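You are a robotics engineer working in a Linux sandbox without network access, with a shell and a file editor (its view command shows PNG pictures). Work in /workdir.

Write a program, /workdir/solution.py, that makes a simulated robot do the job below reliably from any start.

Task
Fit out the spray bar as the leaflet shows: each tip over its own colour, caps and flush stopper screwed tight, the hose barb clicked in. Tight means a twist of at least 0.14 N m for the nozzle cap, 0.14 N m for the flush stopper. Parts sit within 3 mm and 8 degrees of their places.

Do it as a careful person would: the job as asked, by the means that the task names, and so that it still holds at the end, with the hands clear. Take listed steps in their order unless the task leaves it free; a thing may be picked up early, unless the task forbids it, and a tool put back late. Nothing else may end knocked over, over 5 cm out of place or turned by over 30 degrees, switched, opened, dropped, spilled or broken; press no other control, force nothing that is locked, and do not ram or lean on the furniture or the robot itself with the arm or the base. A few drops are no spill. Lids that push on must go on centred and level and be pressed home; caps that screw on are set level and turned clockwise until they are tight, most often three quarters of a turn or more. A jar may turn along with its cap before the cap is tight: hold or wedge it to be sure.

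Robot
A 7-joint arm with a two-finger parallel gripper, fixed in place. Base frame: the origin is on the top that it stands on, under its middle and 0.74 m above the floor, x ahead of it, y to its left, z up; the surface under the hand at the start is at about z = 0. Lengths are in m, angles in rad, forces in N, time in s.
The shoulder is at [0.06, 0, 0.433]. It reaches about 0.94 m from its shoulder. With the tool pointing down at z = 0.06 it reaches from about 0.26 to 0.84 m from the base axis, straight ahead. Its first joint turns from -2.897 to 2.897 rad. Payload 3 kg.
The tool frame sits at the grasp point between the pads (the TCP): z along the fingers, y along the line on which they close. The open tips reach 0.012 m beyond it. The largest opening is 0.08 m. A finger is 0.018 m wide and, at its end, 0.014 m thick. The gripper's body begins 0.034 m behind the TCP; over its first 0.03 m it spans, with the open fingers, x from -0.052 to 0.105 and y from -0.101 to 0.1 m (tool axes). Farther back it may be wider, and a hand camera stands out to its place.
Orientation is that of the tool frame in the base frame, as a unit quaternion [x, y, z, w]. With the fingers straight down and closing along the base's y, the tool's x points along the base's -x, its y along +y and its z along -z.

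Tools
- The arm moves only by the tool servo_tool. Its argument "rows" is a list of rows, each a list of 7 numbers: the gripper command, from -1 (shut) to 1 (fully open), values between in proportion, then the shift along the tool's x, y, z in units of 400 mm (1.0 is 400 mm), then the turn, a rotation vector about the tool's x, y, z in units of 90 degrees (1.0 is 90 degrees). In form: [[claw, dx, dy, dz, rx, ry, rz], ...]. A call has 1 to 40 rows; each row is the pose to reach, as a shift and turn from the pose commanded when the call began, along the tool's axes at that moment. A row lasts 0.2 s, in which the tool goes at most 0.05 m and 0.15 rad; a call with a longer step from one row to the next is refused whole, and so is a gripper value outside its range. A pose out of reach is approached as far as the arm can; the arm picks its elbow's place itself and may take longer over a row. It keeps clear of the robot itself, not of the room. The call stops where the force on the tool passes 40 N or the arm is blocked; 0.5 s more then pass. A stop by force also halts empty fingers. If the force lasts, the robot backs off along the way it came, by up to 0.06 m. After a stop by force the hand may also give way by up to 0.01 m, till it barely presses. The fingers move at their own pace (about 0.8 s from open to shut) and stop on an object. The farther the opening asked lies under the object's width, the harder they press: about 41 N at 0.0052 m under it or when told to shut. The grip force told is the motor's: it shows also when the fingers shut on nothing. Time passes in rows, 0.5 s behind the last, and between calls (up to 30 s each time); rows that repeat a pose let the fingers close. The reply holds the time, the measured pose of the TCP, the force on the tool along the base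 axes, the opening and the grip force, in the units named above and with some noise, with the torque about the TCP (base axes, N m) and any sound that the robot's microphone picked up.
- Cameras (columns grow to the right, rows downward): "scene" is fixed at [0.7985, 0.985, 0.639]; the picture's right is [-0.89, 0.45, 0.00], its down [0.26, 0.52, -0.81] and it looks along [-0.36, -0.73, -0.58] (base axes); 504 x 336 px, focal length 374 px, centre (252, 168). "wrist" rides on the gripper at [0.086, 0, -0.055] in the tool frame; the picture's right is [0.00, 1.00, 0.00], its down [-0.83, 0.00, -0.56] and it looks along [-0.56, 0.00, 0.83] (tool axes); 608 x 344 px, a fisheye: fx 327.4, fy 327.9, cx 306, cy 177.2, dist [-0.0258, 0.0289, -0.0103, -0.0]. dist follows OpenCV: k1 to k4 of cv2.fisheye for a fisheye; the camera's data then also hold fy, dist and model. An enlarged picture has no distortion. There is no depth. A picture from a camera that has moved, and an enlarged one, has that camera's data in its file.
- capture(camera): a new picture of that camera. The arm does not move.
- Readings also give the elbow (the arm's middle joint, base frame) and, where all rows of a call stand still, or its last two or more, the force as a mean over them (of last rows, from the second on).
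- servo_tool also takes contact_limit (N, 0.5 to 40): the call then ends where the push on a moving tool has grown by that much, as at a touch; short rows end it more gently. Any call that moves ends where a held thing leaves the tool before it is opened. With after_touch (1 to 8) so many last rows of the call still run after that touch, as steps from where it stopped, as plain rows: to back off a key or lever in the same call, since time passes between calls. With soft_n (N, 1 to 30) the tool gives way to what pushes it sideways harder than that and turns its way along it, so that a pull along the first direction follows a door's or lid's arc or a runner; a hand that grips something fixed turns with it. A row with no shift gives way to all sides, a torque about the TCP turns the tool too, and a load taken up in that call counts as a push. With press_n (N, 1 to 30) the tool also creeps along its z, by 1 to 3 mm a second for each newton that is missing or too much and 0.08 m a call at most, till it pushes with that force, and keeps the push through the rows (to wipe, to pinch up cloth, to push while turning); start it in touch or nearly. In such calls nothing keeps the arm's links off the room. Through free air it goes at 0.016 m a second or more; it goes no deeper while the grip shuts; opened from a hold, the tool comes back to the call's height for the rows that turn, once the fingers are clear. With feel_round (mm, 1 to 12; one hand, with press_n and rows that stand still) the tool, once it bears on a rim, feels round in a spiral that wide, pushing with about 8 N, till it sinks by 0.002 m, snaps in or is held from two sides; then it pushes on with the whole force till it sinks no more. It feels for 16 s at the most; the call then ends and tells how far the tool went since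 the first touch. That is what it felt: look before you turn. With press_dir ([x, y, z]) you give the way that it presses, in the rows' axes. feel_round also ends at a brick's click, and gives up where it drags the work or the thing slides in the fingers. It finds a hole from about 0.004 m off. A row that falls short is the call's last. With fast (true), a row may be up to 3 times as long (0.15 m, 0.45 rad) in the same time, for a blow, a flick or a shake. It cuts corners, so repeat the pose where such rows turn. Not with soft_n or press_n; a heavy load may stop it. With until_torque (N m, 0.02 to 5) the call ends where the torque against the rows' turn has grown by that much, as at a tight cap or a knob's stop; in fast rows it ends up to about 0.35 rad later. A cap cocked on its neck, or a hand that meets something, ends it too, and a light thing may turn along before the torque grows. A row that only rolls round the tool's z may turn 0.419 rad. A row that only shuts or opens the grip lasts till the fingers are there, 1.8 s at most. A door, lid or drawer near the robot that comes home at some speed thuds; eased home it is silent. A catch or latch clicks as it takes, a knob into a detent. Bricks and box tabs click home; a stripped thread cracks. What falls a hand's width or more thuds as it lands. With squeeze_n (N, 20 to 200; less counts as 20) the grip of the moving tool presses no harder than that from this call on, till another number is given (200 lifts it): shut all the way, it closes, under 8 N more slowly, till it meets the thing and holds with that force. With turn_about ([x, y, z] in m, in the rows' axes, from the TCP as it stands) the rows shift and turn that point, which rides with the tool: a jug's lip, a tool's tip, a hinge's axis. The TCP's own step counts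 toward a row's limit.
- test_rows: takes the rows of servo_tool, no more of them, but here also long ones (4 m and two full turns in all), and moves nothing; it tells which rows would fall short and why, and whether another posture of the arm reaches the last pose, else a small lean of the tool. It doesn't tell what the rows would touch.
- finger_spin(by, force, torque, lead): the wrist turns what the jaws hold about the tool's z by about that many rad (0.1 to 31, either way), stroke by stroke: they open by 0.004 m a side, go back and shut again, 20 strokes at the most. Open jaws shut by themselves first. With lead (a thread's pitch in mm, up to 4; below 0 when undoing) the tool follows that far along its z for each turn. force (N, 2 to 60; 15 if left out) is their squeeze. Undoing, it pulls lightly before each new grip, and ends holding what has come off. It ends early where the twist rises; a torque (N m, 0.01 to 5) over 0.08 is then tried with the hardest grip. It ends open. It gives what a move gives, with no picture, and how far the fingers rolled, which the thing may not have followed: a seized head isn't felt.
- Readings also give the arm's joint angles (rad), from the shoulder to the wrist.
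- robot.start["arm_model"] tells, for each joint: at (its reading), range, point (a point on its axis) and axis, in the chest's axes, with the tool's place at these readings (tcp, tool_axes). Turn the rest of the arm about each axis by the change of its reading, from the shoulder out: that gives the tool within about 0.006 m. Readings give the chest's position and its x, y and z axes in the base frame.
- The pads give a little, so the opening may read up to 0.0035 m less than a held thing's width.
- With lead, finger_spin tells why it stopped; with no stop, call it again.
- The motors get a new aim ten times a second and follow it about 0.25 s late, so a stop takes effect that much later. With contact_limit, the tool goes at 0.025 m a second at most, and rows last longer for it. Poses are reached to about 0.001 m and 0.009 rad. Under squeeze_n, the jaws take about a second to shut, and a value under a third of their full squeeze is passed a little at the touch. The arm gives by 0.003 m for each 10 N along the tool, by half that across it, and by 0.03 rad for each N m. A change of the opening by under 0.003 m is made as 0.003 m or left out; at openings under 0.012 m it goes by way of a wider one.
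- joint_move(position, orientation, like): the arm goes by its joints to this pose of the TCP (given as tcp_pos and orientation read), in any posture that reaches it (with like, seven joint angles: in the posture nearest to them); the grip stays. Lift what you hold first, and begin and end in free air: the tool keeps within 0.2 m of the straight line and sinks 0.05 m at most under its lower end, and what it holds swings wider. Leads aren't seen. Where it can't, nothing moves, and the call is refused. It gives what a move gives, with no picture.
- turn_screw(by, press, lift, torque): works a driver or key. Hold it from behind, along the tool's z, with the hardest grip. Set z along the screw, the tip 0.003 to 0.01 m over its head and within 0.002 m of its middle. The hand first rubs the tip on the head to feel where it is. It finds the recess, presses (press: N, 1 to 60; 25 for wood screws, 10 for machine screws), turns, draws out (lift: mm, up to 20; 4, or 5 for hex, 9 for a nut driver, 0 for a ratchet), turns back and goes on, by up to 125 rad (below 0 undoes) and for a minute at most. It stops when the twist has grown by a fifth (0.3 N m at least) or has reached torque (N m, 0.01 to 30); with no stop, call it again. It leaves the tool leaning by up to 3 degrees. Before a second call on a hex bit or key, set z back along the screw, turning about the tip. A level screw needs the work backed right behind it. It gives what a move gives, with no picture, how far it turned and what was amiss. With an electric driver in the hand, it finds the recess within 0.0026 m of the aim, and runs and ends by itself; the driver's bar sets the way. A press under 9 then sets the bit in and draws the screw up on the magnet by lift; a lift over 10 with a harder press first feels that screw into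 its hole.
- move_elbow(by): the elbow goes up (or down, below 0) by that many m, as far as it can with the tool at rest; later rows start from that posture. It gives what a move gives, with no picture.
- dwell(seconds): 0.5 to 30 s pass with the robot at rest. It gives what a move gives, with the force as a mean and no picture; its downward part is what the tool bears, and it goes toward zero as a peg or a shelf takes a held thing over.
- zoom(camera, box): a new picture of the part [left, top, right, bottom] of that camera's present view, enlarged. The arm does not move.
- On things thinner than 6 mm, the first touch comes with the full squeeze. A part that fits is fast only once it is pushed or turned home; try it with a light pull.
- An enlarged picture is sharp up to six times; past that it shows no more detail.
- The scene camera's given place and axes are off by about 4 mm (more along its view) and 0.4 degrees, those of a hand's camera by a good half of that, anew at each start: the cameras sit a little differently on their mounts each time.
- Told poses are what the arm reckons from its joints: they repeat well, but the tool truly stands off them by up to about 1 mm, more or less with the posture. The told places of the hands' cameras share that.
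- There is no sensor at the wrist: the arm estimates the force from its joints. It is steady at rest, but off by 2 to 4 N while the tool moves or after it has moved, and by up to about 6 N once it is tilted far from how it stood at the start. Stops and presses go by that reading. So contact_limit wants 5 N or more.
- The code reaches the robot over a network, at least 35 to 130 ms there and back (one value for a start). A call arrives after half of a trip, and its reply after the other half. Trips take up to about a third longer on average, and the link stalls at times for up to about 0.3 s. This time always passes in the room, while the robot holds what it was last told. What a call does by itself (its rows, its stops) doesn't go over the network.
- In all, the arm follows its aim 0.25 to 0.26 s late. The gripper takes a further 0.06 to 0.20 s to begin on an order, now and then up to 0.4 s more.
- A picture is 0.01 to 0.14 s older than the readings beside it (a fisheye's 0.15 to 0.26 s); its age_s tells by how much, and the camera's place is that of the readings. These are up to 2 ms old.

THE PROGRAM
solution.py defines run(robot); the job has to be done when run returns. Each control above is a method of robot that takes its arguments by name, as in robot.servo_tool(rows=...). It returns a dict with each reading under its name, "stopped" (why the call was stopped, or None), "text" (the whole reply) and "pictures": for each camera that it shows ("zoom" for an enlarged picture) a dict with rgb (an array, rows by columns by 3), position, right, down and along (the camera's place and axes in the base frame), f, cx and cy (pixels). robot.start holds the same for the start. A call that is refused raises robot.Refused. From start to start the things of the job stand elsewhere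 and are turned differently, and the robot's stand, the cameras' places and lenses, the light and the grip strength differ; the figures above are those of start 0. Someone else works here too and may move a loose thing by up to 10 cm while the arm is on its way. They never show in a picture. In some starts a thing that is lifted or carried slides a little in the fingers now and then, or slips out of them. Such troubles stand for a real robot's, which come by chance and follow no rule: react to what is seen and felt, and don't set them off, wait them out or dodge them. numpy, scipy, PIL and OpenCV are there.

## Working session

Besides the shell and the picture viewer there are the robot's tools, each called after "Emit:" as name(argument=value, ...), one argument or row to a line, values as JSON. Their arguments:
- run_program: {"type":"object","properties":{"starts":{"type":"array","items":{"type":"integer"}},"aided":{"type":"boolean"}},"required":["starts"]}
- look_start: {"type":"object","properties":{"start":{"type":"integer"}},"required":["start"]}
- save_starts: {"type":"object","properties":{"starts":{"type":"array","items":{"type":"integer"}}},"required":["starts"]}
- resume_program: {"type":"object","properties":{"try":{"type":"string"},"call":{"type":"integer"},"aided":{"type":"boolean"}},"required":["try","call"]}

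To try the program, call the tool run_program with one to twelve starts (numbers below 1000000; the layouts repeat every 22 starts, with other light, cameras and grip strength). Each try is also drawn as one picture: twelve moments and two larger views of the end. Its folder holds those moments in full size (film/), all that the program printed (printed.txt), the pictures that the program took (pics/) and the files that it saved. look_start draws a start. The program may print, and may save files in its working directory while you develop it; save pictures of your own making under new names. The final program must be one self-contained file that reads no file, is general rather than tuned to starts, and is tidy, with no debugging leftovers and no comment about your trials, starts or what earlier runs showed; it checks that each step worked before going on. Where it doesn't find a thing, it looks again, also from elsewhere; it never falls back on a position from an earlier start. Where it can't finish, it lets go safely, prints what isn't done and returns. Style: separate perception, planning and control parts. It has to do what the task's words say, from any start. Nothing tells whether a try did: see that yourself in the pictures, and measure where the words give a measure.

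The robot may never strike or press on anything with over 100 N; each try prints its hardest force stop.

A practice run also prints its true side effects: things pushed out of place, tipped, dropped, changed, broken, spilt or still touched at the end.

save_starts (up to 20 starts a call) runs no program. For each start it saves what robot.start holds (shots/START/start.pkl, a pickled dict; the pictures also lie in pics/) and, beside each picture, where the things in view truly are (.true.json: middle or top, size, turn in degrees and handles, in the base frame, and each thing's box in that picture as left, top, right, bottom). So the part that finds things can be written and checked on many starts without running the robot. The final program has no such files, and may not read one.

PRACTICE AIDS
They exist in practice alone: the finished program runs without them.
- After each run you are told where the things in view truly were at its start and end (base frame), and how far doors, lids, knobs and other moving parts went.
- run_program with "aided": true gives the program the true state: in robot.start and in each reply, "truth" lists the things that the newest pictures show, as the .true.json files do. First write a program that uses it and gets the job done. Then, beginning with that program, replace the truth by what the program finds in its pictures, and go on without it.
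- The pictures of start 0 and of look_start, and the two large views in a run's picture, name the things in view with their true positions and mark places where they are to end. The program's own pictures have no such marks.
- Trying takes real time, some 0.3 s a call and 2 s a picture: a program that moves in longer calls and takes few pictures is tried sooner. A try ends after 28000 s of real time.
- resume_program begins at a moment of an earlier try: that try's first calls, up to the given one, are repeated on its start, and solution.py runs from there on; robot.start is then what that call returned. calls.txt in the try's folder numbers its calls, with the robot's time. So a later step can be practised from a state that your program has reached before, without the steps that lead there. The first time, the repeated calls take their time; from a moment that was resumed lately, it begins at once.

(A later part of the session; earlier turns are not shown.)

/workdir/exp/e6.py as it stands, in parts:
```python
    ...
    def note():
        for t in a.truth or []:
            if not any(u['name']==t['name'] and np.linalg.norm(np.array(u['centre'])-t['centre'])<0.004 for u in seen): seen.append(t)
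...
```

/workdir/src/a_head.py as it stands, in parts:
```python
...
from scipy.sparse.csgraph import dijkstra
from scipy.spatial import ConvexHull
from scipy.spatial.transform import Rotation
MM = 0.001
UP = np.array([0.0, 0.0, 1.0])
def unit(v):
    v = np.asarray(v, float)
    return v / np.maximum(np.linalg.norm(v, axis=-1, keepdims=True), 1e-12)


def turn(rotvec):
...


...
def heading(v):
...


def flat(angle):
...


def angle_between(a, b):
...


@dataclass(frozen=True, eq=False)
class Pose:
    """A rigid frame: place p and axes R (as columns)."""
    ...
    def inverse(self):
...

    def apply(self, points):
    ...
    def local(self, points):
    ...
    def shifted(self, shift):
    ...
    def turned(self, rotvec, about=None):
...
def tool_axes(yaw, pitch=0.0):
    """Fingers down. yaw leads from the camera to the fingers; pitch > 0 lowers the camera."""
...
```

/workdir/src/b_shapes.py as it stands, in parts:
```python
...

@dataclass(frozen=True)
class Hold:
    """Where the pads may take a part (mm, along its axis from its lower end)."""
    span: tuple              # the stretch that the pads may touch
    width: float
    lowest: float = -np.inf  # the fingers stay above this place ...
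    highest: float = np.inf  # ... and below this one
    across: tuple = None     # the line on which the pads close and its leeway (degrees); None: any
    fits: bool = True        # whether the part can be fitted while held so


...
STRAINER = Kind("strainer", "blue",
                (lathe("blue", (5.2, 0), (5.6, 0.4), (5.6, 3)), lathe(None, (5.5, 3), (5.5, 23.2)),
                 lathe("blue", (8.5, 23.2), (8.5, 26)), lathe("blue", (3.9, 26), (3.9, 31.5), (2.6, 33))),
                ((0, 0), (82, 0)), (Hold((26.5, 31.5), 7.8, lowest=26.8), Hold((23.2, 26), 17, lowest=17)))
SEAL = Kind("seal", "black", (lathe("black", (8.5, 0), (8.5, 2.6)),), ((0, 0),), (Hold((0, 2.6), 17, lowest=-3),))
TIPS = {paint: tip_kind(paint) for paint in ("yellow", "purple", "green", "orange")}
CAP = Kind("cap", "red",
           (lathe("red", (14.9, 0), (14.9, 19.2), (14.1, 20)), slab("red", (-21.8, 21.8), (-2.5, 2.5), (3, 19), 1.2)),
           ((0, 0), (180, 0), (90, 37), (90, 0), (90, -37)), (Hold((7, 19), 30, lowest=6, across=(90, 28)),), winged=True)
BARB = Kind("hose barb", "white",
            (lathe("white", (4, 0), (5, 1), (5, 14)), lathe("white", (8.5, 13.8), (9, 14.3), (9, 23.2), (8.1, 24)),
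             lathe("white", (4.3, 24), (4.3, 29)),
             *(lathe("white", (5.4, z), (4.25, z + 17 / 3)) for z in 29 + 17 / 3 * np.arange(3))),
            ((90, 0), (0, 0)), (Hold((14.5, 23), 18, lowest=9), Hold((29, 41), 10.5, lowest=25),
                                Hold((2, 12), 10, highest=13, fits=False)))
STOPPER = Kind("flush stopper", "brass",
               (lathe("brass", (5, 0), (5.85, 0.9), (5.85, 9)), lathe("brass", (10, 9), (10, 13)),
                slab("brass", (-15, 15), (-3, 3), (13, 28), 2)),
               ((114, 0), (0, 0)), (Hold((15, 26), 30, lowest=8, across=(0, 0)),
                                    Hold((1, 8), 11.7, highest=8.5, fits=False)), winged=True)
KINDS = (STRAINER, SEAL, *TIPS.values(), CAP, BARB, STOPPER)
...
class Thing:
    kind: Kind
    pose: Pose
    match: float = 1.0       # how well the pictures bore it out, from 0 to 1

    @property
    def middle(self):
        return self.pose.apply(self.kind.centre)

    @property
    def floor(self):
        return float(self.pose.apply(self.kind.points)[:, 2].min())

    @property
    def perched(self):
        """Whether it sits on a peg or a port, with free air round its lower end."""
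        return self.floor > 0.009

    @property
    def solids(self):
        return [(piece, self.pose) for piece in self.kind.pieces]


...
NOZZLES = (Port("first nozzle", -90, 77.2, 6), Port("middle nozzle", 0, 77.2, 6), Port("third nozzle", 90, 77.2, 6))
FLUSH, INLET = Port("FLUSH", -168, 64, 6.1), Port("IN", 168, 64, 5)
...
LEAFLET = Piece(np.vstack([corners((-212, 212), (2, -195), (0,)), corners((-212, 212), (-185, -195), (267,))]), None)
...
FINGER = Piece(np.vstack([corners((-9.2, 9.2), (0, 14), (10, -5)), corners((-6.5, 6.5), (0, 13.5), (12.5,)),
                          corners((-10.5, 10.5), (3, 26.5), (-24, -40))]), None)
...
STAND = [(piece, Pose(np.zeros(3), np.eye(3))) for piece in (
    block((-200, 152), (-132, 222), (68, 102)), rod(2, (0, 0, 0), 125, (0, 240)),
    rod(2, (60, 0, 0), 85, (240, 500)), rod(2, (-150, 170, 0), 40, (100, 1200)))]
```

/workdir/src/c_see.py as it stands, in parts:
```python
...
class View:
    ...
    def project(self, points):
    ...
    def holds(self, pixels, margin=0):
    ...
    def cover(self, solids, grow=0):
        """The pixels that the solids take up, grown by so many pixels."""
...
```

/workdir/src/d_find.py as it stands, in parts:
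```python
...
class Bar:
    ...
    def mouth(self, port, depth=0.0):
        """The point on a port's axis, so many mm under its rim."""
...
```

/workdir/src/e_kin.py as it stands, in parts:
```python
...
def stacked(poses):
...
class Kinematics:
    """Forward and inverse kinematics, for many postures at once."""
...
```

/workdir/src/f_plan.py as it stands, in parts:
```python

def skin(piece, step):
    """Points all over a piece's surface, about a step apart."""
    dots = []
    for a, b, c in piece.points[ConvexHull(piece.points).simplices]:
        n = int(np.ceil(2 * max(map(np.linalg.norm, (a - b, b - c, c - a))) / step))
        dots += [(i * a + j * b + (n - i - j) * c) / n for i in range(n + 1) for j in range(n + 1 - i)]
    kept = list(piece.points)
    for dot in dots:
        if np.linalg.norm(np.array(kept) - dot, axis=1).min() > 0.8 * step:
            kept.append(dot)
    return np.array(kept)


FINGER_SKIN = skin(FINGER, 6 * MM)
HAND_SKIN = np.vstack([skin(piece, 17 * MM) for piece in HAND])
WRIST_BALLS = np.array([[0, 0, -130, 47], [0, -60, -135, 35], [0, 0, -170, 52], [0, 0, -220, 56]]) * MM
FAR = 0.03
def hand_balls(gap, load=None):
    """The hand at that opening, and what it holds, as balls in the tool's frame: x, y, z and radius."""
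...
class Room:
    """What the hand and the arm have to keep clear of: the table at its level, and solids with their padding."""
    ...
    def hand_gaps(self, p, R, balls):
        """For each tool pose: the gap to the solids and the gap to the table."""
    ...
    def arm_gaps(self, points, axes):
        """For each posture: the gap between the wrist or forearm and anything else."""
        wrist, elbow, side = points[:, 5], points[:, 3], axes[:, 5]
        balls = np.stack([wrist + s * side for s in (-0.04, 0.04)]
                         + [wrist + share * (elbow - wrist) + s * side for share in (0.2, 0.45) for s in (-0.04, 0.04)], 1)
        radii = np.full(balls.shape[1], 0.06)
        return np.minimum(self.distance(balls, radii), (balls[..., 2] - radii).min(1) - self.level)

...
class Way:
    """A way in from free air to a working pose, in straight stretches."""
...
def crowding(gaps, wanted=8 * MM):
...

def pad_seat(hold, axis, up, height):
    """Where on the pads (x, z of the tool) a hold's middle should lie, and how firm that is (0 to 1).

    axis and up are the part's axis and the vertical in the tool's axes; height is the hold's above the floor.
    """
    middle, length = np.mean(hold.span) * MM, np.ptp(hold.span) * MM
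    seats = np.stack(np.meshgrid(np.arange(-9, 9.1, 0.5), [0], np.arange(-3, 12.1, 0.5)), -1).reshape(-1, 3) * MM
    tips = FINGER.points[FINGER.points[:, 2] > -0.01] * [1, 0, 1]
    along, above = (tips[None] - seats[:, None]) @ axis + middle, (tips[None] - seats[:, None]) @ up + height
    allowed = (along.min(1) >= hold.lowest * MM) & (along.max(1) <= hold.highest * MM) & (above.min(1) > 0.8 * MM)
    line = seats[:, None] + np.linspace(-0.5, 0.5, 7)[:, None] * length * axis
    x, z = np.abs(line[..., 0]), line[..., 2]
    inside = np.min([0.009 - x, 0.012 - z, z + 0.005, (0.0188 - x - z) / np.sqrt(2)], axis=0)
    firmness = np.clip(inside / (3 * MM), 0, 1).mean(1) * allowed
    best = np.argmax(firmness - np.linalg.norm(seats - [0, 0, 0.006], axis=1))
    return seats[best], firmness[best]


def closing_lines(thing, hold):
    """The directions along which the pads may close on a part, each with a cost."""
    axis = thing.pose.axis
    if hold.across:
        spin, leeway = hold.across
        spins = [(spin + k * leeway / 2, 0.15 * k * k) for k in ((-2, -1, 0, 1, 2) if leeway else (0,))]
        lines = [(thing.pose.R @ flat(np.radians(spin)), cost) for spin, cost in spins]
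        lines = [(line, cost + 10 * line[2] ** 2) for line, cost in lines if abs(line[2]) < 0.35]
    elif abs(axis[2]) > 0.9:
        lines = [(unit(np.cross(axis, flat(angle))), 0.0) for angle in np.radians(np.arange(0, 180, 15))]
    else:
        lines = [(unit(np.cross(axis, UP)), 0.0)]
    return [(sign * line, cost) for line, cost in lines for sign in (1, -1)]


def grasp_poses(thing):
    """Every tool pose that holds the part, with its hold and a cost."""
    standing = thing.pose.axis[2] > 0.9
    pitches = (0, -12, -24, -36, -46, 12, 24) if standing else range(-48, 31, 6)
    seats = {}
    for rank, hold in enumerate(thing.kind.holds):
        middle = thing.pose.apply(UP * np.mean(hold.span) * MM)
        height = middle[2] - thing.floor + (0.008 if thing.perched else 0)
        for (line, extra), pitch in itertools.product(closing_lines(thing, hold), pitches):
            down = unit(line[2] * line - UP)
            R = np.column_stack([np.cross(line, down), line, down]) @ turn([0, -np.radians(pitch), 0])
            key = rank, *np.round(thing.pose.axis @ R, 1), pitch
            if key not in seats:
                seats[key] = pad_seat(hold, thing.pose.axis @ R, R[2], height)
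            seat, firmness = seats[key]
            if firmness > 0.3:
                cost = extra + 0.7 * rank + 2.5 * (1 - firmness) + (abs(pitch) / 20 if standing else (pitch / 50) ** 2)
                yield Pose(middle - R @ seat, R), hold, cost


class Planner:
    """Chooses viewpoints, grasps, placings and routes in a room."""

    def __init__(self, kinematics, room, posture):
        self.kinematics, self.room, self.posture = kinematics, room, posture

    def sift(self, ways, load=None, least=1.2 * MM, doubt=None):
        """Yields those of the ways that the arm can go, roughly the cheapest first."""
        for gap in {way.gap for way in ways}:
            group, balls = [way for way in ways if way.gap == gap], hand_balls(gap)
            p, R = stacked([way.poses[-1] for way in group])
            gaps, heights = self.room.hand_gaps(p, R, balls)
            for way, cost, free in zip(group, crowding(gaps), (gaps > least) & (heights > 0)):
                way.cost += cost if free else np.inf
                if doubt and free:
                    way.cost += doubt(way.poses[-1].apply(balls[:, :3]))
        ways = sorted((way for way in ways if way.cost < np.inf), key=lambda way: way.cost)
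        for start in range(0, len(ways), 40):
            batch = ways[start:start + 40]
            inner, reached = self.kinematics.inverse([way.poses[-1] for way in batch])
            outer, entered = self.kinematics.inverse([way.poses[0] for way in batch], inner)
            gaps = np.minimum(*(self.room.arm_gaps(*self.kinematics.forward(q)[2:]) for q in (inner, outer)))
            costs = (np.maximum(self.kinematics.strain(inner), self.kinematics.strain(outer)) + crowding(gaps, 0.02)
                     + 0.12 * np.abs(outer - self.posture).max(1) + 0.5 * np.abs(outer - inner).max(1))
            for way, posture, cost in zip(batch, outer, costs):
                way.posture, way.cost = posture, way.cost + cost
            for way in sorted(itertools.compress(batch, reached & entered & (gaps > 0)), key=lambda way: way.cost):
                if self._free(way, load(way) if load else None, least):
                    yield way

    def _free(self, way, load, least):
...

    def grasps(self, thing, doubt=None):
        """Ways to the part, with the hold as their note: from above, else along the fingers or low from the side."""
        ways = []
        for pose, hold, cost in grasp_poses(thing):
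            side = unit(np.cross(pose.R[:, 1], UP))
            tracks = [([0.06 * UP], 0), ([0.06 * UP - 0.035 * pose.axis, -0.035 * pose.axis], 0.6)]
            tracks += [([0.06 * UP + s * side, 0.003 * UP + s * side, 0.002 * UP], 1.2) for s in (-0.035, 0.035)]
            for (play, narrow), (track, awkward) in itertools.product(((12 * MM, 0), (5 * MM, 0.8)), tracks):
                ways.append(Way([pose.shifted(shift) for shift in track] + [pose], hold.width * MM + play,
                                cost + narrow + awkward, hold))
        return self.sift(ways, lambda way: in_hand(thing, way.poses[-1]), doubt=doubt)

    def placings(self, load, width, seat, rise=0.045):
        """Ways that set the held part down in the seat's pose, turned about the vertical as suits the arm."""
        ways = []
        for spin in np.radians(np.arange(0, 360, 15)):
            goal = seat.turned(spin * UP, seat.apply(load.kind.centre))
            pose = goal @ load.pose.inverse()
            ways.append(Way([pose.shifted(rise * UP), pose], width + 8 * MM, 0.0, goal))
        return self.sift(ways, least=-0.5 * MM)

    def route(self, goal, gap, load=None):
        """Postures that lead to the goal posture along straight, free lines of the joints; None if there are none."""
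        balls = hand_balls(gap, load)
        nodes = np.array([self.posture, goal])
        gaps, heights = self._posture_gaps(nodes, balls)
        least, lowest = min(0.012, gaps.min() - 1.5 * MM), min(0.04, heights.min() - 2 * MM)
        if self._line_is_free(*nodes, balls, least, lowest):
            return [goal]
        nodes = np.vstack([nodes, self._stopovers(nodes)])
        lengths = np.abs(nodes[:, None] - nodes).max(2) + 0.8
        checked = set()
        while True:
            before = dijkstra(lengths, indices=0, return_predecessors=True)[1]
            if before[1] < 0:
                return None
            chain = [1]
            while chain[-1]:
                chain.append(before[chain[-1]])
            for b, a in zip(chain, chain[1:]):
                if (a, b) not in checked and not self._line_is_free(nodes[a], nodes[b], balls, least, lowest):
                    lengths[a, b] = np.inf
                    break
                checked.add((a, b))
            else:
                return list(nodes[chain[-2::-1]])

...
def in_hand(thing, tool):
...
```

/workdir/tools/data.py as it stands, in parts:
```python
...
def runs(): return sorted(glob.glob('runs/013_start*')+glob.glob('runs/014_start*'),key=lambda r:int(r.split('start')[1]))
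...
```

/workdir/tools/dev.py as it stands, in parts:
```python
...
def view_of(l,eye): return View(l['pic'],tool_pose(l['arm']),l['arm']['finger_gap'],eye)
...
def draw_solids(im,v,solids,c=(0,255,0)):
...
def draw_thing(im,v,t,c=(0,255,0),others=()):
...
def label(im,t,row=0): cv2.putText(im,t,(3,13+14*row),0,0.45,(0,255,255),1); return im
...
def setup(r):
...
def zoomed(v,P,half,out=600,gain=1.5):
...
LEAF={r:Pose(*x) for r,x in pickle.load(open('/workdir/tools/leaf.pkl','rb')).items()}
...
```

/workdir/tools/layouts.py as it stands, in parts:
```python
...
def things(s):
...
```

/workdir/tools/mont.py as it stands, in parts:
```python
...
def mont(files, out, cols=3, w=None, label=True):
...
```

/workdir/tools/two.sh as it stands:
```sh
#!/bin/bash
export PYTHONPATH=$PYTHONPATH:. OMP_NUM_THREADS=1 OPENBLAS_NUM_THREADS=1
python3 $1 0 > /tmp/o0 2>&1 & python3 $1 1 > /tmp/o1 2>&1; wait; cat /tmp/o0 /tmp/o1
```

```bash
cd /workdir && python3 - <<'E'
s=open('src/b_shapes.py').read()
s=s.replace("(Hold((7, 19), 30, lowest=6, across=(90, 28)),), winged=True)","\n           (Hold((7, 19), 30, lowest=6, across=(90, 40)), Hold((7, 18), 43.6, lowest=6, across=(0, 16))), winged=True)").replace("(90, -37)), \n","(90, -37)),\n")
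open('src/b_shapes.py','w').write(s)
s=open('src/f_plan.py').read()
s=s.replace("[0, 0, -170, 52], [0, 0, -220, 56]]","[0, 0, -170, 52], [0, 0, -210, 56], [0, 0, -250, 52]]")
s=s.replace('''[wrist + s * side for s in (-0.04, 0.04)]
                         + [wrist + share * (elbow - wrist) + s * side for share in (0.2, 0.45) for s in (-0.04, 0.04)], 1)''','''[wrist + share * (elbow - wrist) + s * side for share in (0, 0.2, 0.45) for s in (-0.07, 0, 0.07)], 1)''')
a=s.index("def closing_lines"); b=s.index("def grasp_poses")
s=s[:a]+'''def closing_lines(thing, hold):
    """The level directions along which the pads may close on a part, each with a cost."""
    axis = thing.pose.axis
    if hold.across:
        spin, leeway = hold.across
        offsets = np.arange(-leeway, leeway + 1, 8)
        lines = [(thing.pose.R @ flat(np.radians(spin + offset)), 0.6 * (offset / max(leeway, 1)) ** 2) for offset in offsets]
    elif abs(axis[2]) > 0.9:
        lines = [(flat(angle), 0.0) for angle in np.radians(np.arange(0, 180, 10))]
    else:
        lines = [(unit(np.cross(axis, UP)), 0.0)]
    return [(sign * flat(heading(line)), cost + 10 * line[2] ** 2) for line, cost in lines if abs(line[2]) < 0.35 for sign in (1, -1)]


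'''+s[b:]
s=s.replace('''            down = unit(line[2] * line - UP)
            R = np.column_stack([np.cross(line, down), line, down]) @ turn([0, -np.radians(pitch), 0])
''','''            R = tool_axes(heading(line) - np.pi / 2, np.radians(pitch))
''').replace("extra + 0.7 * rank +","extra + 1.2 * rank +")
s=s.replace('''        ways = sorted((way for way in ways if way.cost < np.inf), key=lambda way: way.cost)
        for start in range(0, len(ways), 40):
            batch = ways[start:start + 40]
''','''        ways, served = sorted((way for way in ways if way.cost < np.inf), key=lambda way: way.cost), set()
        while ways := [way for way in ways if way.poses[-1] not in served]:
            batch, ways = ways[:40], ways[40:]
''').replace('''                if self._free(way, load(way) if load else None, least):
                    yield way
''','''                if way.poses[-1] not in served and self._free(way, load(way) if load else None, least):
                    served.add(way.poses[-1])
                    yield way
            served.update(way.poses[-1] for way in itertools.compress(batch, ~reached))
''')
a=s.index("    def placings"); b=s.index("    def route(")
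s=s[:a]+'''    def placings(self, load, width, seat, step=15):
        """Ways that set the held part down in the seat's pose, turned about the vertical as suits the arm.

        Where the fingers can't go all the way down, the way ends a little higher and the part is to drop.
        """
        middle = seat.apply(load.kind.centre)
        goals = [seat.turned(spin * UP, middle) for spin in np.radians(np.arange(0, 360, step))]
        poses = [goal @ load.pose.inverse() for goal in goals]
        (p, R), rises = stacked(poses), np.arange(0, 6.1, 0.5) * MM
        clear = np.array([np.minimum(*self.room.hand_gaps(p + rise * UP, R, hand_balls(width))) > 0.6 * MM for rise in rises])
        ways = [Way([pose.shifted((rise + 0.045) * UP), pose.shifted(rise * UP)], width + 8 * MM,
                    100 * rise + angle_between(pose.axis, -UP) ** 2, goal)
                for pose, goal, rise, possible in zip(poses, goals, rises[clear.argmax(0)], clear.any(0)) if possible]
        return self.sift(ways, least=0.3 * MM)

    def transfer(self, thing, seat, doubt=None):
        """The cheapest pair of a grasp and a placing that brings a part to its seat, or None."""
        best, placings = (np.inf, None), {}
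        for count, grasp in enumerate(self.grasps(thing, doubt)):
            if grasp.cost + min((way.cost for way in placings.values() if way), default=0) * thing.standing > best[0] - 0.2 or count > 60:
                break
            load = in_hand(thing, grasp.poses[-1])
            key = grasp.note, *np.round(load.pose.axis, 1)
            if grasp.note.fits and key not in placings:
                placings[key] = next(self.placings(load, grasp.note.width * MM, seat), None)
            if placings.get(key) and grasp.cost + placings[key].cost < best[0]:
                best = (grasp.cost + placings[key].cost, grasp)
        return best[1]

'''+s[b:]
s=s.replace("    standing = thing.pose.axis[2] > 0.9\n","    standing = thing.standing\n")
open('src/f_plan.py','w').write(s)
s=open('src/b_shapes.py').read()
s=s.replace('''    @property
    def perched(self):''','''    @property
    def standing(self):
        return self.pose.axis[2] > 0.9

    @property
    def perched(self):''')
open('src/b_shapes.py','w').write(s)
E
cat > /tmp/plan.py <<'E'
exec(open('tools/dev.py').read())
W=pickle.load(open('tools/things.pkl','rb')); KB={k.name:k for k in KINDS}; ims=[]
def desc(w): R=w.poses[-1].R; return 'c%.1f p%.0f n%d g%.0f'%(w.cost,-np.degrees(np.arcsin(R[2,0])),len(w.poses),w.gap*1000)
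for r in runs()[int(sys.argv[1])::2]:
    L,eye,bar=setup(r); K=Kinematics(L[-1]['start']); T=[Thing(KB[n],Pose(p,R)) for n,p,R in W[r]]; q=K.inverse([Pose(bar.pose.p+[0,0,0.25],tool_axes(heading(bar.pose.p)))])[0][0]
    jobs=[(STRAINER,p,54) for p in NOZZLES]+[(SEAL,p,80) for p in NOZZLES]+[(TIPS[bar.paints[p]],p,82.6) for p in NOZZLES]+[(CAP,p,72) for p in NOZZLES]+[(BARB,INLET,57),(STOPPER,FLUSH,58)]
    fitted=[]; out=[]; t0=time.time()
    for k,port,z in jobs:
        t=[x for x in T if x.kind is k][0]; T.remove(t)
        room=Room(0,bar.solids+STAND+[s for x in T+fitted for s in x.solids],[(LEAFLET,LEAF[r])]); P=Planner(K,room,q)
        seat=Pose(bar.mouth(port)*[1,1,0]+z*MM*UP,np.eye(3)); g=P.transfer(t,seat)
        s=k.name[:7]+str(bar.pose.local(t.middle)[:2].round(2))
        if not g:
            first=next(P.grasps(t),None); out.append(s+' NONE %s'%(first and (desc(first),first.note.fits),))
            if not first:
                V=[view_of(l,eye) for l in L if l['tag'] in(k.name,'nozzle '+k.name,'survey')]; V=[v for v in V if v.holds(v.project(t.middle),15) and not v.cover(v.fingers,3)[tuple(v.project(t.middle).astype(int)[::-1])]]; v=max(V,key=lambda v:v.f)
                im,w=zoomed(v,t.middle,0.055,260,1.4); ims.append(label(draw_thing(im,w,t),r[-2:]+s))
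        else:
            load=in_hand(t,g.poses[-1]); pl=next(Planner(K,room,g.posture).placings(load,g.note.width*MM,seat))
            a=P.route(g.posture,g.gap); b=Planner(K,room,g.posture).route(pl.posture,g.gap,load); q=pl.posture
            if g.cost>3.5 or a is None or b is None or not t.standing: out.append('%s %s | %s r%s %s'%(s,desc(g),desc(pl),a and len(a),b and len(b)))
        fitted.append(Thing(k,seat))
    print(r[-2:],'%.0fs'%(time.time()-t0),*out,sep='\n   ',flush=True)
pickle.dump(ims,open('/tmp/ims%s.pkl'%sys.argv[1],'wb'))
E
cat > tools/both.py <<'E'
import pickle,sys;from tools.mont import mont
I=sum([pickle.load(open('/tmp/ims%d.pkl'%h,'rb')) for h in(0,1)],[]);print(len(I));mont(I[:48],'/tmp/m.png',int(sys.argv[1]))
E
rm -f /tmp/m.png; timeout 570 tools/two.sh /tmp/plan.py; PYTHONPATH=$PYTHONPATH:. python3 tools/both.py 5
```

```text
44
   32s
   hose ba[0.03 0.11] c1.6 p18 n2 g22 | c1.8 p-72 n2 g19 r2 2
   flush s[0.15 0.1 ] NONE None
46
   35s
   hose ba[ 0.21 -0.09] c1.5 p18 n2 g22 | c1.8 p-71 n2 g19 r1 2
   flush s[0.01 0.08] NONE None
48
   24s
   purple [-0.44 -0.07] c1.7 p12 n2 g24 | c0.6 p12 n2 g20 rNone 1
   cap[-0.17 -0.04] c4.0 p12 n2 g56 | c0.2 p11 n2 g52 r2 2
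   hose ba[ 0.32 -0.23] NONE None
   flush s[ 0.09 -0.11] NONE ('c2.3 p12 n2 g24', False)
50
   35s
   hose ba[-0.28 -0.15] c1.1 p-36 n2 g30 | c2.0 p52 n2 g26 r1 2
   flush s[ 0.09 -0.03] NONE None
52
   28s
   hose ba[0.03 0.04] NONE None
   flush s[-0.16 -0.08] c1.1 p30 n2 g42 | c2.6 p-85 n2 g38 r1 2
54
   27s
   hose ba[ 0.03 -0.1 ] NONE None
   flush s[0.07 0.06] c2.2 p-48 n2 g42 | c1.7 p67 n2 g38 r2 2
56
   25s
   hose ba[ 0.01 -0.03] NONE None
   flush s[-0.04  0.03] NONE None
58
   31s
   hose ba[-0.07  0.08] c3.9 p-48 n2 g22 | c0.9 p43 n2 g19 r2 2
   flush s[0.11 0.13] c2.2 p-48 n2 g42 | c1.7 p67 n2 g38 r2 2
60
   27s
   hose ba[-0.22  0.1 ] NONE None
   flush s[-0.2  -0.04] c1.3 p30 n2 g42 | c2.6 p-85 n2 g38 r2 2
62
   18s
   hose ba[-0.23  0.05] NONE ('c5.1 p6 n2 g22', False)
   flush s[-0.07 -0.05] NONE None
64
   43s
   hose ba[-0.25 -0.13] c2.3 p24 n2 g22 | c1.6 p-65 n2 g19 rNone None
   flush s[0.13 0.09] NONE ('c0.5 p-0 n2 g42', True)
45
   42s
   purple [-0.22 -0.01] c1.9 p12 n2 g24 | c0.6 p12 n2 g20 rNone None
   hose ba[-0.16 -0.15] c1.4 p-0 n2 g30 | c4.2 p-88 n2 g26 r1 2
   flush s[-0.09  0.16] c1.5 p30 n2 g42 | c2.5 p-85 n2 g38 r2 2
47
   38s
   hose ba[0.05 0.13] c2.6 p30 n2 g22 | c1.5 p-61 n2 g19 r1 1
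   flush s[-0.23 -0.12] NONE ('c0.5 p-0 n2 g42', True)
49
   29s
   hose ba[ 0.29 -0.08] c1.5 p-18 n2 g22 | c1.8 p72 n2 g19 r1 2
   flush s[0.1  0.08] NONE None
51
   44s
   hose ba[ 0.14 -0.05] NONE ('c2.2 p-18 n2 g30', True)
   flush s[0.   0.14] c2.0 p-48 n2 g42 | c1.8 p67 n2 g38 r2 2
53
   44s
   straine[ 0.3  -0.08] c1.7 p30 n2 g20 | c1.6 p-43 n2 g16 r1 2
   hose ba[0.06 0.13] c0.2 p12 n2 g30 | c3.4 p-77 n2 g26 r2 2
   flush s[-0.39 -0.09] NONE ('c1.5 p-12 n2 g42', True)
55
   31s
   hose ba[-0.12 -0.1 ] c1.6 p24 n2 g22 | c1.7 p-66 n2 g19 r2 2
   flush s[-0.    0.13] c2.3 p-48 n2 g42 | c1.8 p67 n2 g38 r2 2
57
   29s
   green t[-0.18  0.04] NONE None
   hose ba[-0.11 -0.05] NONE None
   flush s[0.03 0.04] NONE None
59
   38s
   cap[-0.07  0.15] c1.8 p-12 n2 g42 | c0.8 p-12 n2 g38 r1 None
   hose ba[0.22 0.18] c0.7 p-18 n2 g30 | c2.7 p70 n2 g26 r2 2
   flush s[0.03 0.08] NONE None
61
   50s
   cap[-0.05  0.03] NONE None
   hose ba[0.18 0.17] c0.3 p-18 n2 g30 | c2.5 p70 n2 g26 r1 2
   flush s[-0.24 -0.12] c1.0 p30 n2 g42 | c2.6 p-84 n2 g38 r2 2
63
   39s
   straine[0.04 0.03] c4.1 p-36 n2 g20 | c1.3 p-36 n2 g16 r1 2
   hose ba[-0.2  -0.12] c0.5 p-18 n2 g30 | c2.5 p70 n2 g26 r1 2
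   flush s[-0.01 -0.05] NONE None
65
   39s
   cap[-0.02  0.04] NONE None
   hose ba[0.1  0.09] c1.8 p-30 n2 g22 | c1.4 p62 n2 g19 r2 2
   flush s[ 0.06 -0.16] NONE ('c1.5 p-18 n2 g42', True)
18
```

View /tmp/m.png

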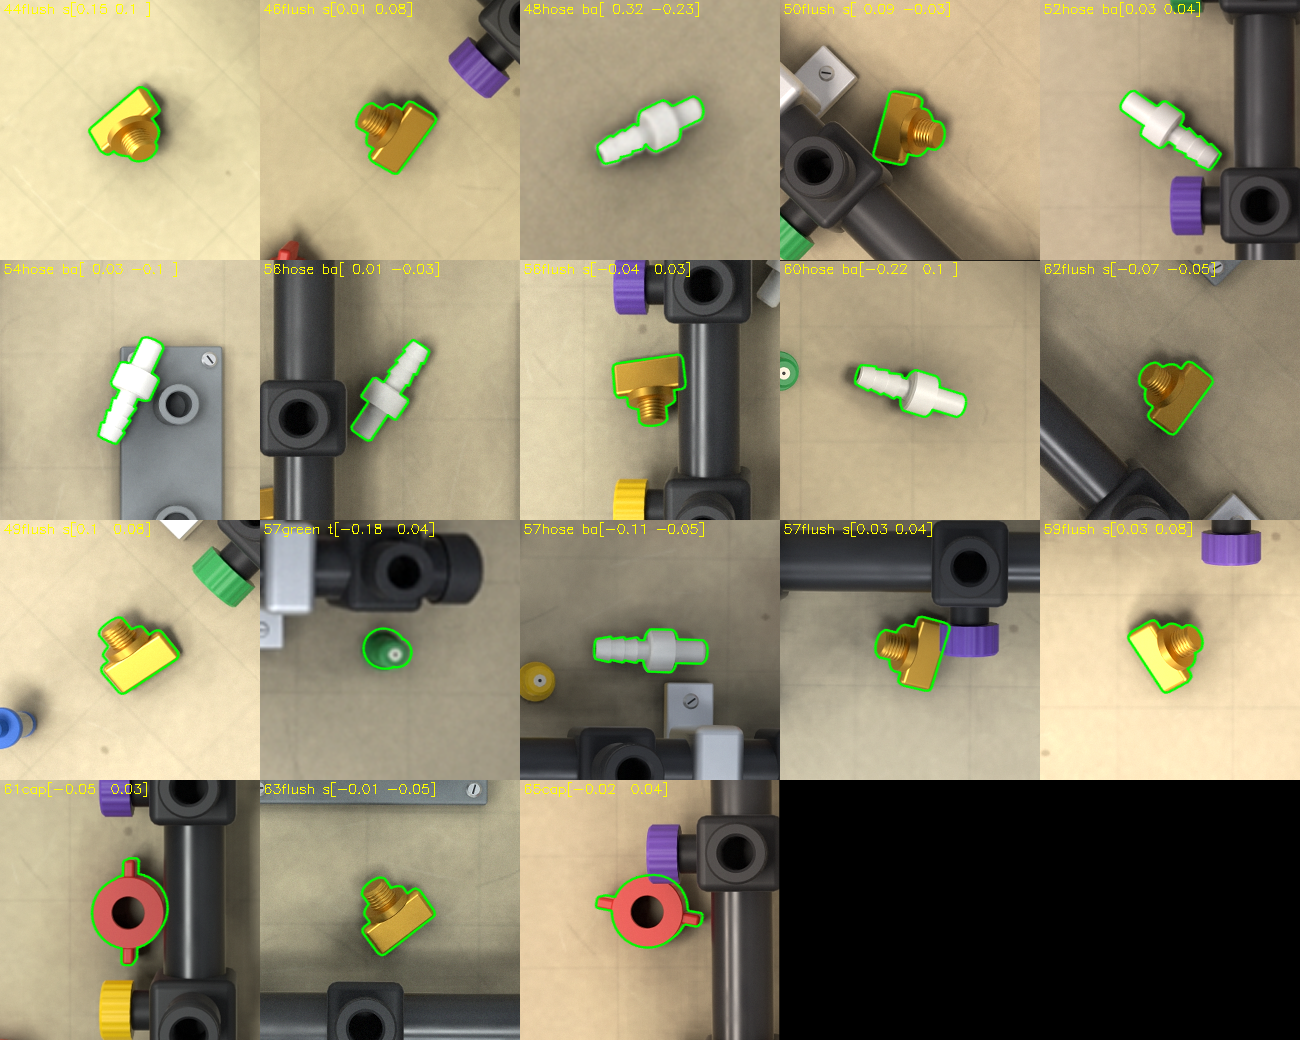

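```bash
cd /workdir && python3 - <<'E'
s=open('src/b_shapes.py').read()
a=s.index("@dataclass(frozen=True)\nclass Hold"); b=s.index("@dataclass(frozen=True, eq=False)\nclass Kind")
s=s[:a]+'''@dataclass(frozen=True)
class Hold:
    """Where the pads may take a part to fit it (mm, along its axis from its lower end)."""
    span: tuple              # the stretch that the pads touch
    width: float
    lowest: float            # the fingers stay above this place
    across: tuple = None     # the line on which the pads close and its leeway (degrees); None: any


'''+s[b:]
s=s.replace(''', lowest=25),
                                Hold((2, 12), 10, highest=13, fits=False)))''',", lowest=25)))").replace(''', across=(0, 0)),
                                    Hold((1, 8), 11.7, highest=8.5, fits=False)), winged=True)''',", across=(0, 0)),), winged=True)")
open('src/b_shapes.py','w').write(s)
s=open('src/f_plan.py').read()
a=s.index("def skin("); b=s.index("FINGER_SKIN")
s=s[:a]+'''def skin(piece, step):
    """Points all over a piece's surface, about a step apart."""
    dots = [piece.points]
    for triangle in piece.points[ConvexHull(piece.points).simplices]:
        n = int(np.ceil(2 * np.linalg.norm(triangle - np.roll(triangle, 1, 0), axis=1).max() / step))
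        dots.append(np.array([(i, j, n - i - j) for i in range(n + 1) for j in range(n + 1 - i)]) @ triangle / n)
    dots = np.vstack(dots)
    tree, wanted = cKDTree(dots), np.ones(len(dots), bool)
    for k, dot in enumerate(dots):
        if wanted[k]:
            wanted[[near for near in tree.query_ball_point(dot, 0.8 * step) if near > k and near >= len(piece.points)]] = False
    return dots[wanted]


'''+s[b:]
s=s.replace(" & (along.max(1) <= hold.highest * MM)","")
s=s.replace('''    x, z = np.abs(line[..., 0]), line[..., 2]
    inside = np.min([0.009 - x, 0.012 - z, z + 0.005, (0.0188 - x - z) / np.sqrt(2)], axis=0)
    firmness = np.clip(inside / (3 * MM), 0, 1).mean(1) * allowed
''','''    inside = np.minimum(within_finger(line[..., 0], line[..., 2]), line[..., 2] + 0.005)
    firmness = np.clip(inside / (3 * MM), 0, 1).mean(1) * allowed
''').replace('''def pad_seat(''','''def within_finger(x, z):
    """How far a point lies within the finger's outline, as seen along the line on which it closes."""
    return np.minimum(np.minimum(0.009 - np.abs(x), 0.012 - z), (0.0188 - np.abs(x) - z) / np.sqrt(2))


def pad_seat(''')
s=s.replace('''"""Every tool pose that holds the part, with its hold and a cost."""''','''"""Every tool pose that takes the part by one of its holds, with the width held and a cost."""''').replace("yield Pose(middle - R @ seat, R), hold, cost","yield Pose(middle - R @ seat, R), hold.width * MM, cost")
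s=s.replace('''class Planner:''','''def pinch_poses(thing):
    """Tool poses that pinch the part anywhere between two opposite bulges, with the width held and a cost."""
    points = thing.pose.apply(np.vstack([skin(piece, 1.5 * MM) for piece in thing.kind.pieces]))
    first = heading(thing.pose.R[:, 0] if thing.standing else thing.pose.axis)
    for yaw, pitch in itertools.product(first + np.radians(np.arange(0, 360, 10)), (0, -16, -32, -46, 14, 28)):
        R = tool_axes(yaw, np.radians(pitch))
        tips = thing.floor - (FINGER.points @ R[2]).min()
        places = np.array([thing.middle * [1, 1, 0] + ahead * MM * flat(yaw) + (tips + above * MM) * UP
                           for ahead in np.arange(-22.5, 23, 2.5) for above in (1, 4, 7, 11)])
        x, y, z = np.moveaxis((points @ R)[None] - (places @ R)[:, None], -1, 0)
        depth = within_finger(x, z)
        reach, contact, firmness = [], [], []
        for side in (y, -y):
            reach.append(np.where(depth > -0.8 * MM, side, -np.inf).max(1))
            touching = (side > reach[-1][:, None] - 0.5 * MM) & (depth > 0) & (z > -0.005)
            firmness.append(np.where(touching, depth, 0).max(1))
            contact.append([np.sum(c * touching, 1) / np.maximum(touching.sum(1), 1) for c in (x, z)])
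        firmness, width = np.minimum(*firmness), np.maximum(reach[0] + reach[1], MM)
        askew = np.linalg.norm(np.subtract(*contact), axis=0) / width
        costs = 8 * askew + 2.5 * np.maximum(0, 1 - firmness / (5 * MM)) + abs(pitch) / 40
        for k in np.flatnonzero((firmness > 1.8 * MM) & (askew < 0.35) & (width > 4 * MM)):
            yield Pose(places[k] + R[:, 1] * (reach[0][k] - reach[1][k]) / 2, R), round(width[k] / MM) * MM, costs[k]


class Planner:''')
s=s.replace('''    def grasps(self, thing, doubt=None):
        """Ways to the part, with the hold as their note: from above, else along the fingers or low from the side."""
        ways = []
        for pose, hold, cost in grasp_poses(thing):''','''    def grasps(self, thing, poses, doubt=None):
        """Ways to the poses, with the width held as their note: from above, along the fingers or low from the side."""
        ways = []
        for pose, width, cost in poses:''').replace('''hold.width * MM + play,
                                cost + narrow + awkward, hold))''','''width + play, cost + narrow + awkward, width))''')
s=s.replace("enumerate(self.grasps(thing, doubt))","enumerate(self.grasps(thing, grasp_poses(thing), doubt))").replace("if grasp.note.fits and key not in","if key not in").replace("grasp.note.width * MM","grasp.note")
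# one clearance check for each pose and opening
s=s.replace('''            p, R = stacked([way.poses[-1] for way in group])
            gaps, heights = self.room.hand_gaps(p, R, balls)
            for way, cost, free in zip(group, crowding(gaps), (gaps > least) & (heights > 0)):
                way.cost += cost if free else np.inf
                if doubt and free:
                    way.cost += doubt(way.poses[-1].apply(balls[:, :3]))
''','''            poses = list({way.poses[-1]: None for way in group})
            gaps, heights = self.room.hand_gaps(*stacked(poses), balls)
            costs = {pose: cost + (doubt(pose.apply(balls[:, :3])) if doubt else 0)
                     for pose, cost, free in zip(poses, crowding(gaps), (gaps > least) & (heights > 0)) if free}
            for way in group:
                way.cost += costs.get(way.poses[-1], np.inf)
''')
open('src/f_plan.py','w').write(s)
s=open('src/a_head.py').read().replace("import ConvexHull","import ConvexHull, cKDTree"); open('src/a_head.py','w').write(s)
s=open('/tmp/plan.py').read()
s=s.replace("first=next(P.grasps(t),None); out.append(s+' NONE %s'%(first and (desc(first),first.note.fits),))","t1=time.time(); first=next(P.grasps(t,list(grasp_poses(t))+[(a,b,c+1) for a,b,c in pinch_poses(t)]),None); out.append(s+' STAGE %s %.1fs'%(first and (desc(first),first.note),time.time()-t1))")
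s=s.replace("g.note.width*MM","g.note").replace("if not first:","if not first or first.cost>3.5:").replace("ims.append(label(draw_thing(im,w,t),r[-2:]+s))","""first and draw_solids(im,w,[(FINGER,first.poses[-1]@Pose(R@[0,first.gap/2,0],R)) for R in(np.eye(3),np.diag([-1.,-1,1]))],(255,0,255)); ims.append(label(draw_thing(im,w,t),r[-2:]+s))""").replace(" or not t.standing","")
open('/tmp/plan.py','w').write(s)
E
rm -f /tmp/m.png; timeout 575 tools/two.sh /tmp/plan.py; PYTHONPATH=$PYTHONPATH:. python3 tools/both.py 5
```

```text
44
   19s
   flush s[0.15 0.1 ] STAGE ('c3.0 p-16 n2 g32', 0.02) 3.5s
46
   28s
   flush s[0.01 0.08] STAGE ('c3.5 p-0 n2 g40', 0.028) 5.2s
48
   22s
   purple [-0.44 -0.07] c1.7 p12 n2 g24 | c0.6 p12 n2 g20 rNone 1
   cap[-0.17 -0.04] c4.0 p12 n2 g56 | c0.2 p11 n2 g52 r2 2
   hose ba[ 0.32 -0.23] STAGE ('c6.9 p-32 n2 g45', 0.033) 6.2s
   flush s[ 0.09 -0.11] STAGE ('c2.0 p-0 n2 g24', 0.012) 4.1s
50
   30s
   flush s[ 0.09 -0.03] STAGE ('c5.1 p-46 n3 g32', 0.02) 6.7s
52
   27s
   hose ba[0.03 0.04] STAGE ('c4.0 p-32 n2 g32', 0.02) 11.0s
54
   21s
   hose ba[ 0.03 -0.1 ] STAGE ('c1.2 p-0 n2 g58', 0.046) 7.5s
56
   29s
   hose ba[ 0.01 -0.03] STAGE ('c3.4 p-46 n2 g47', 0.035) 12.3s
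   flush s[-0.04  0.03] STAGE None 6.7s
58
   20s
   hose ba[-0.07  0.08] c3.9 p-48 n2 g22 | c0.9 p43 n2 g19 r2 2
60
   20s
   hose ba[-0.22  0.1 ] STAGE ('c3.1 p-16 n2 g58', 0.046) 4.1s
62
   18s
   hose ba[-0.23  0.05] STAGE ('c1.9 p-0 n2 g58', 0.046) 4.4s
   flush s[-0.07 -0.05] STAGE ('c4.5 p-46 n2 g40', 0.028) 5.5s
64
   36s
   flush s[0.13 0.09] STAGE ('c0.8 p-0 n2 g42', 0.03) 4.7s
45
   29s
   purple [-0.22 -0.01] c1.9 p12 n2 g24 | c0.6 p12 n2 g20 rNone None
47
   25s
   flush s[-0.23 -0.12] STAGE ('c0.5 p-0 n2 g42', 0.03) 1.8s
49
   22s
   flush s[0.1  0.08] STAGE ('c3.3 p-16 n2 g32', 0.02) 5.2s
51
   32s
   hose ba[ 0.14 -0.05] STAGE ('c1.7 p-16 n2 g30', 0.018000000000000002) 7.5s
53
   35s
   flush s[-0.39 -0.09] STAGE ('c1.5 p-12 n2 g42', 0.03) 1.7s
55
   20s
57
   35s
   green t[-0.18  0.04] STAGE ('c6.4 p-0 n2 g24', 0.012) 11.1s
   hose ba[-0.11 -0.05] STAGE ('c2.3 p-32 n2 g59', 0.047) 8.3s
   flush s[0.03 0.04] STAGE ('c6.6 p-46 n3 g40', 0.028) 6.4s
59
   32s
   cap[-0.07  0.15] c1.8 p-12 n2 g42 | c0.8 p-12 n2 g38 r1 None
   flush s[0.03 0.08] STAGE ('c2.8 p-0 n2 g32', 0.02) 5.1s
61
   63s
   cap[-0.05  0.03] STAGE None 29.9s
63
   29s
   straine[0.04 0.03] c4.1 p-36 n2 g20 | c1.3 p-36 n2 g16 r1 2
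   flush s[-0.01 -0.05] STAGE ('c3.7 p28 n2 g32', 0.02) 6.1s
65
   54s
   cap[-0.02  0.04] STAGE ('c3.9 p-32 n4 g42', 0.03) 31.4s
   flush s[ 0.06 -0.16] STAGE ('c1.3 p-0 n2 g24', 0.012) 2.8s
10
```

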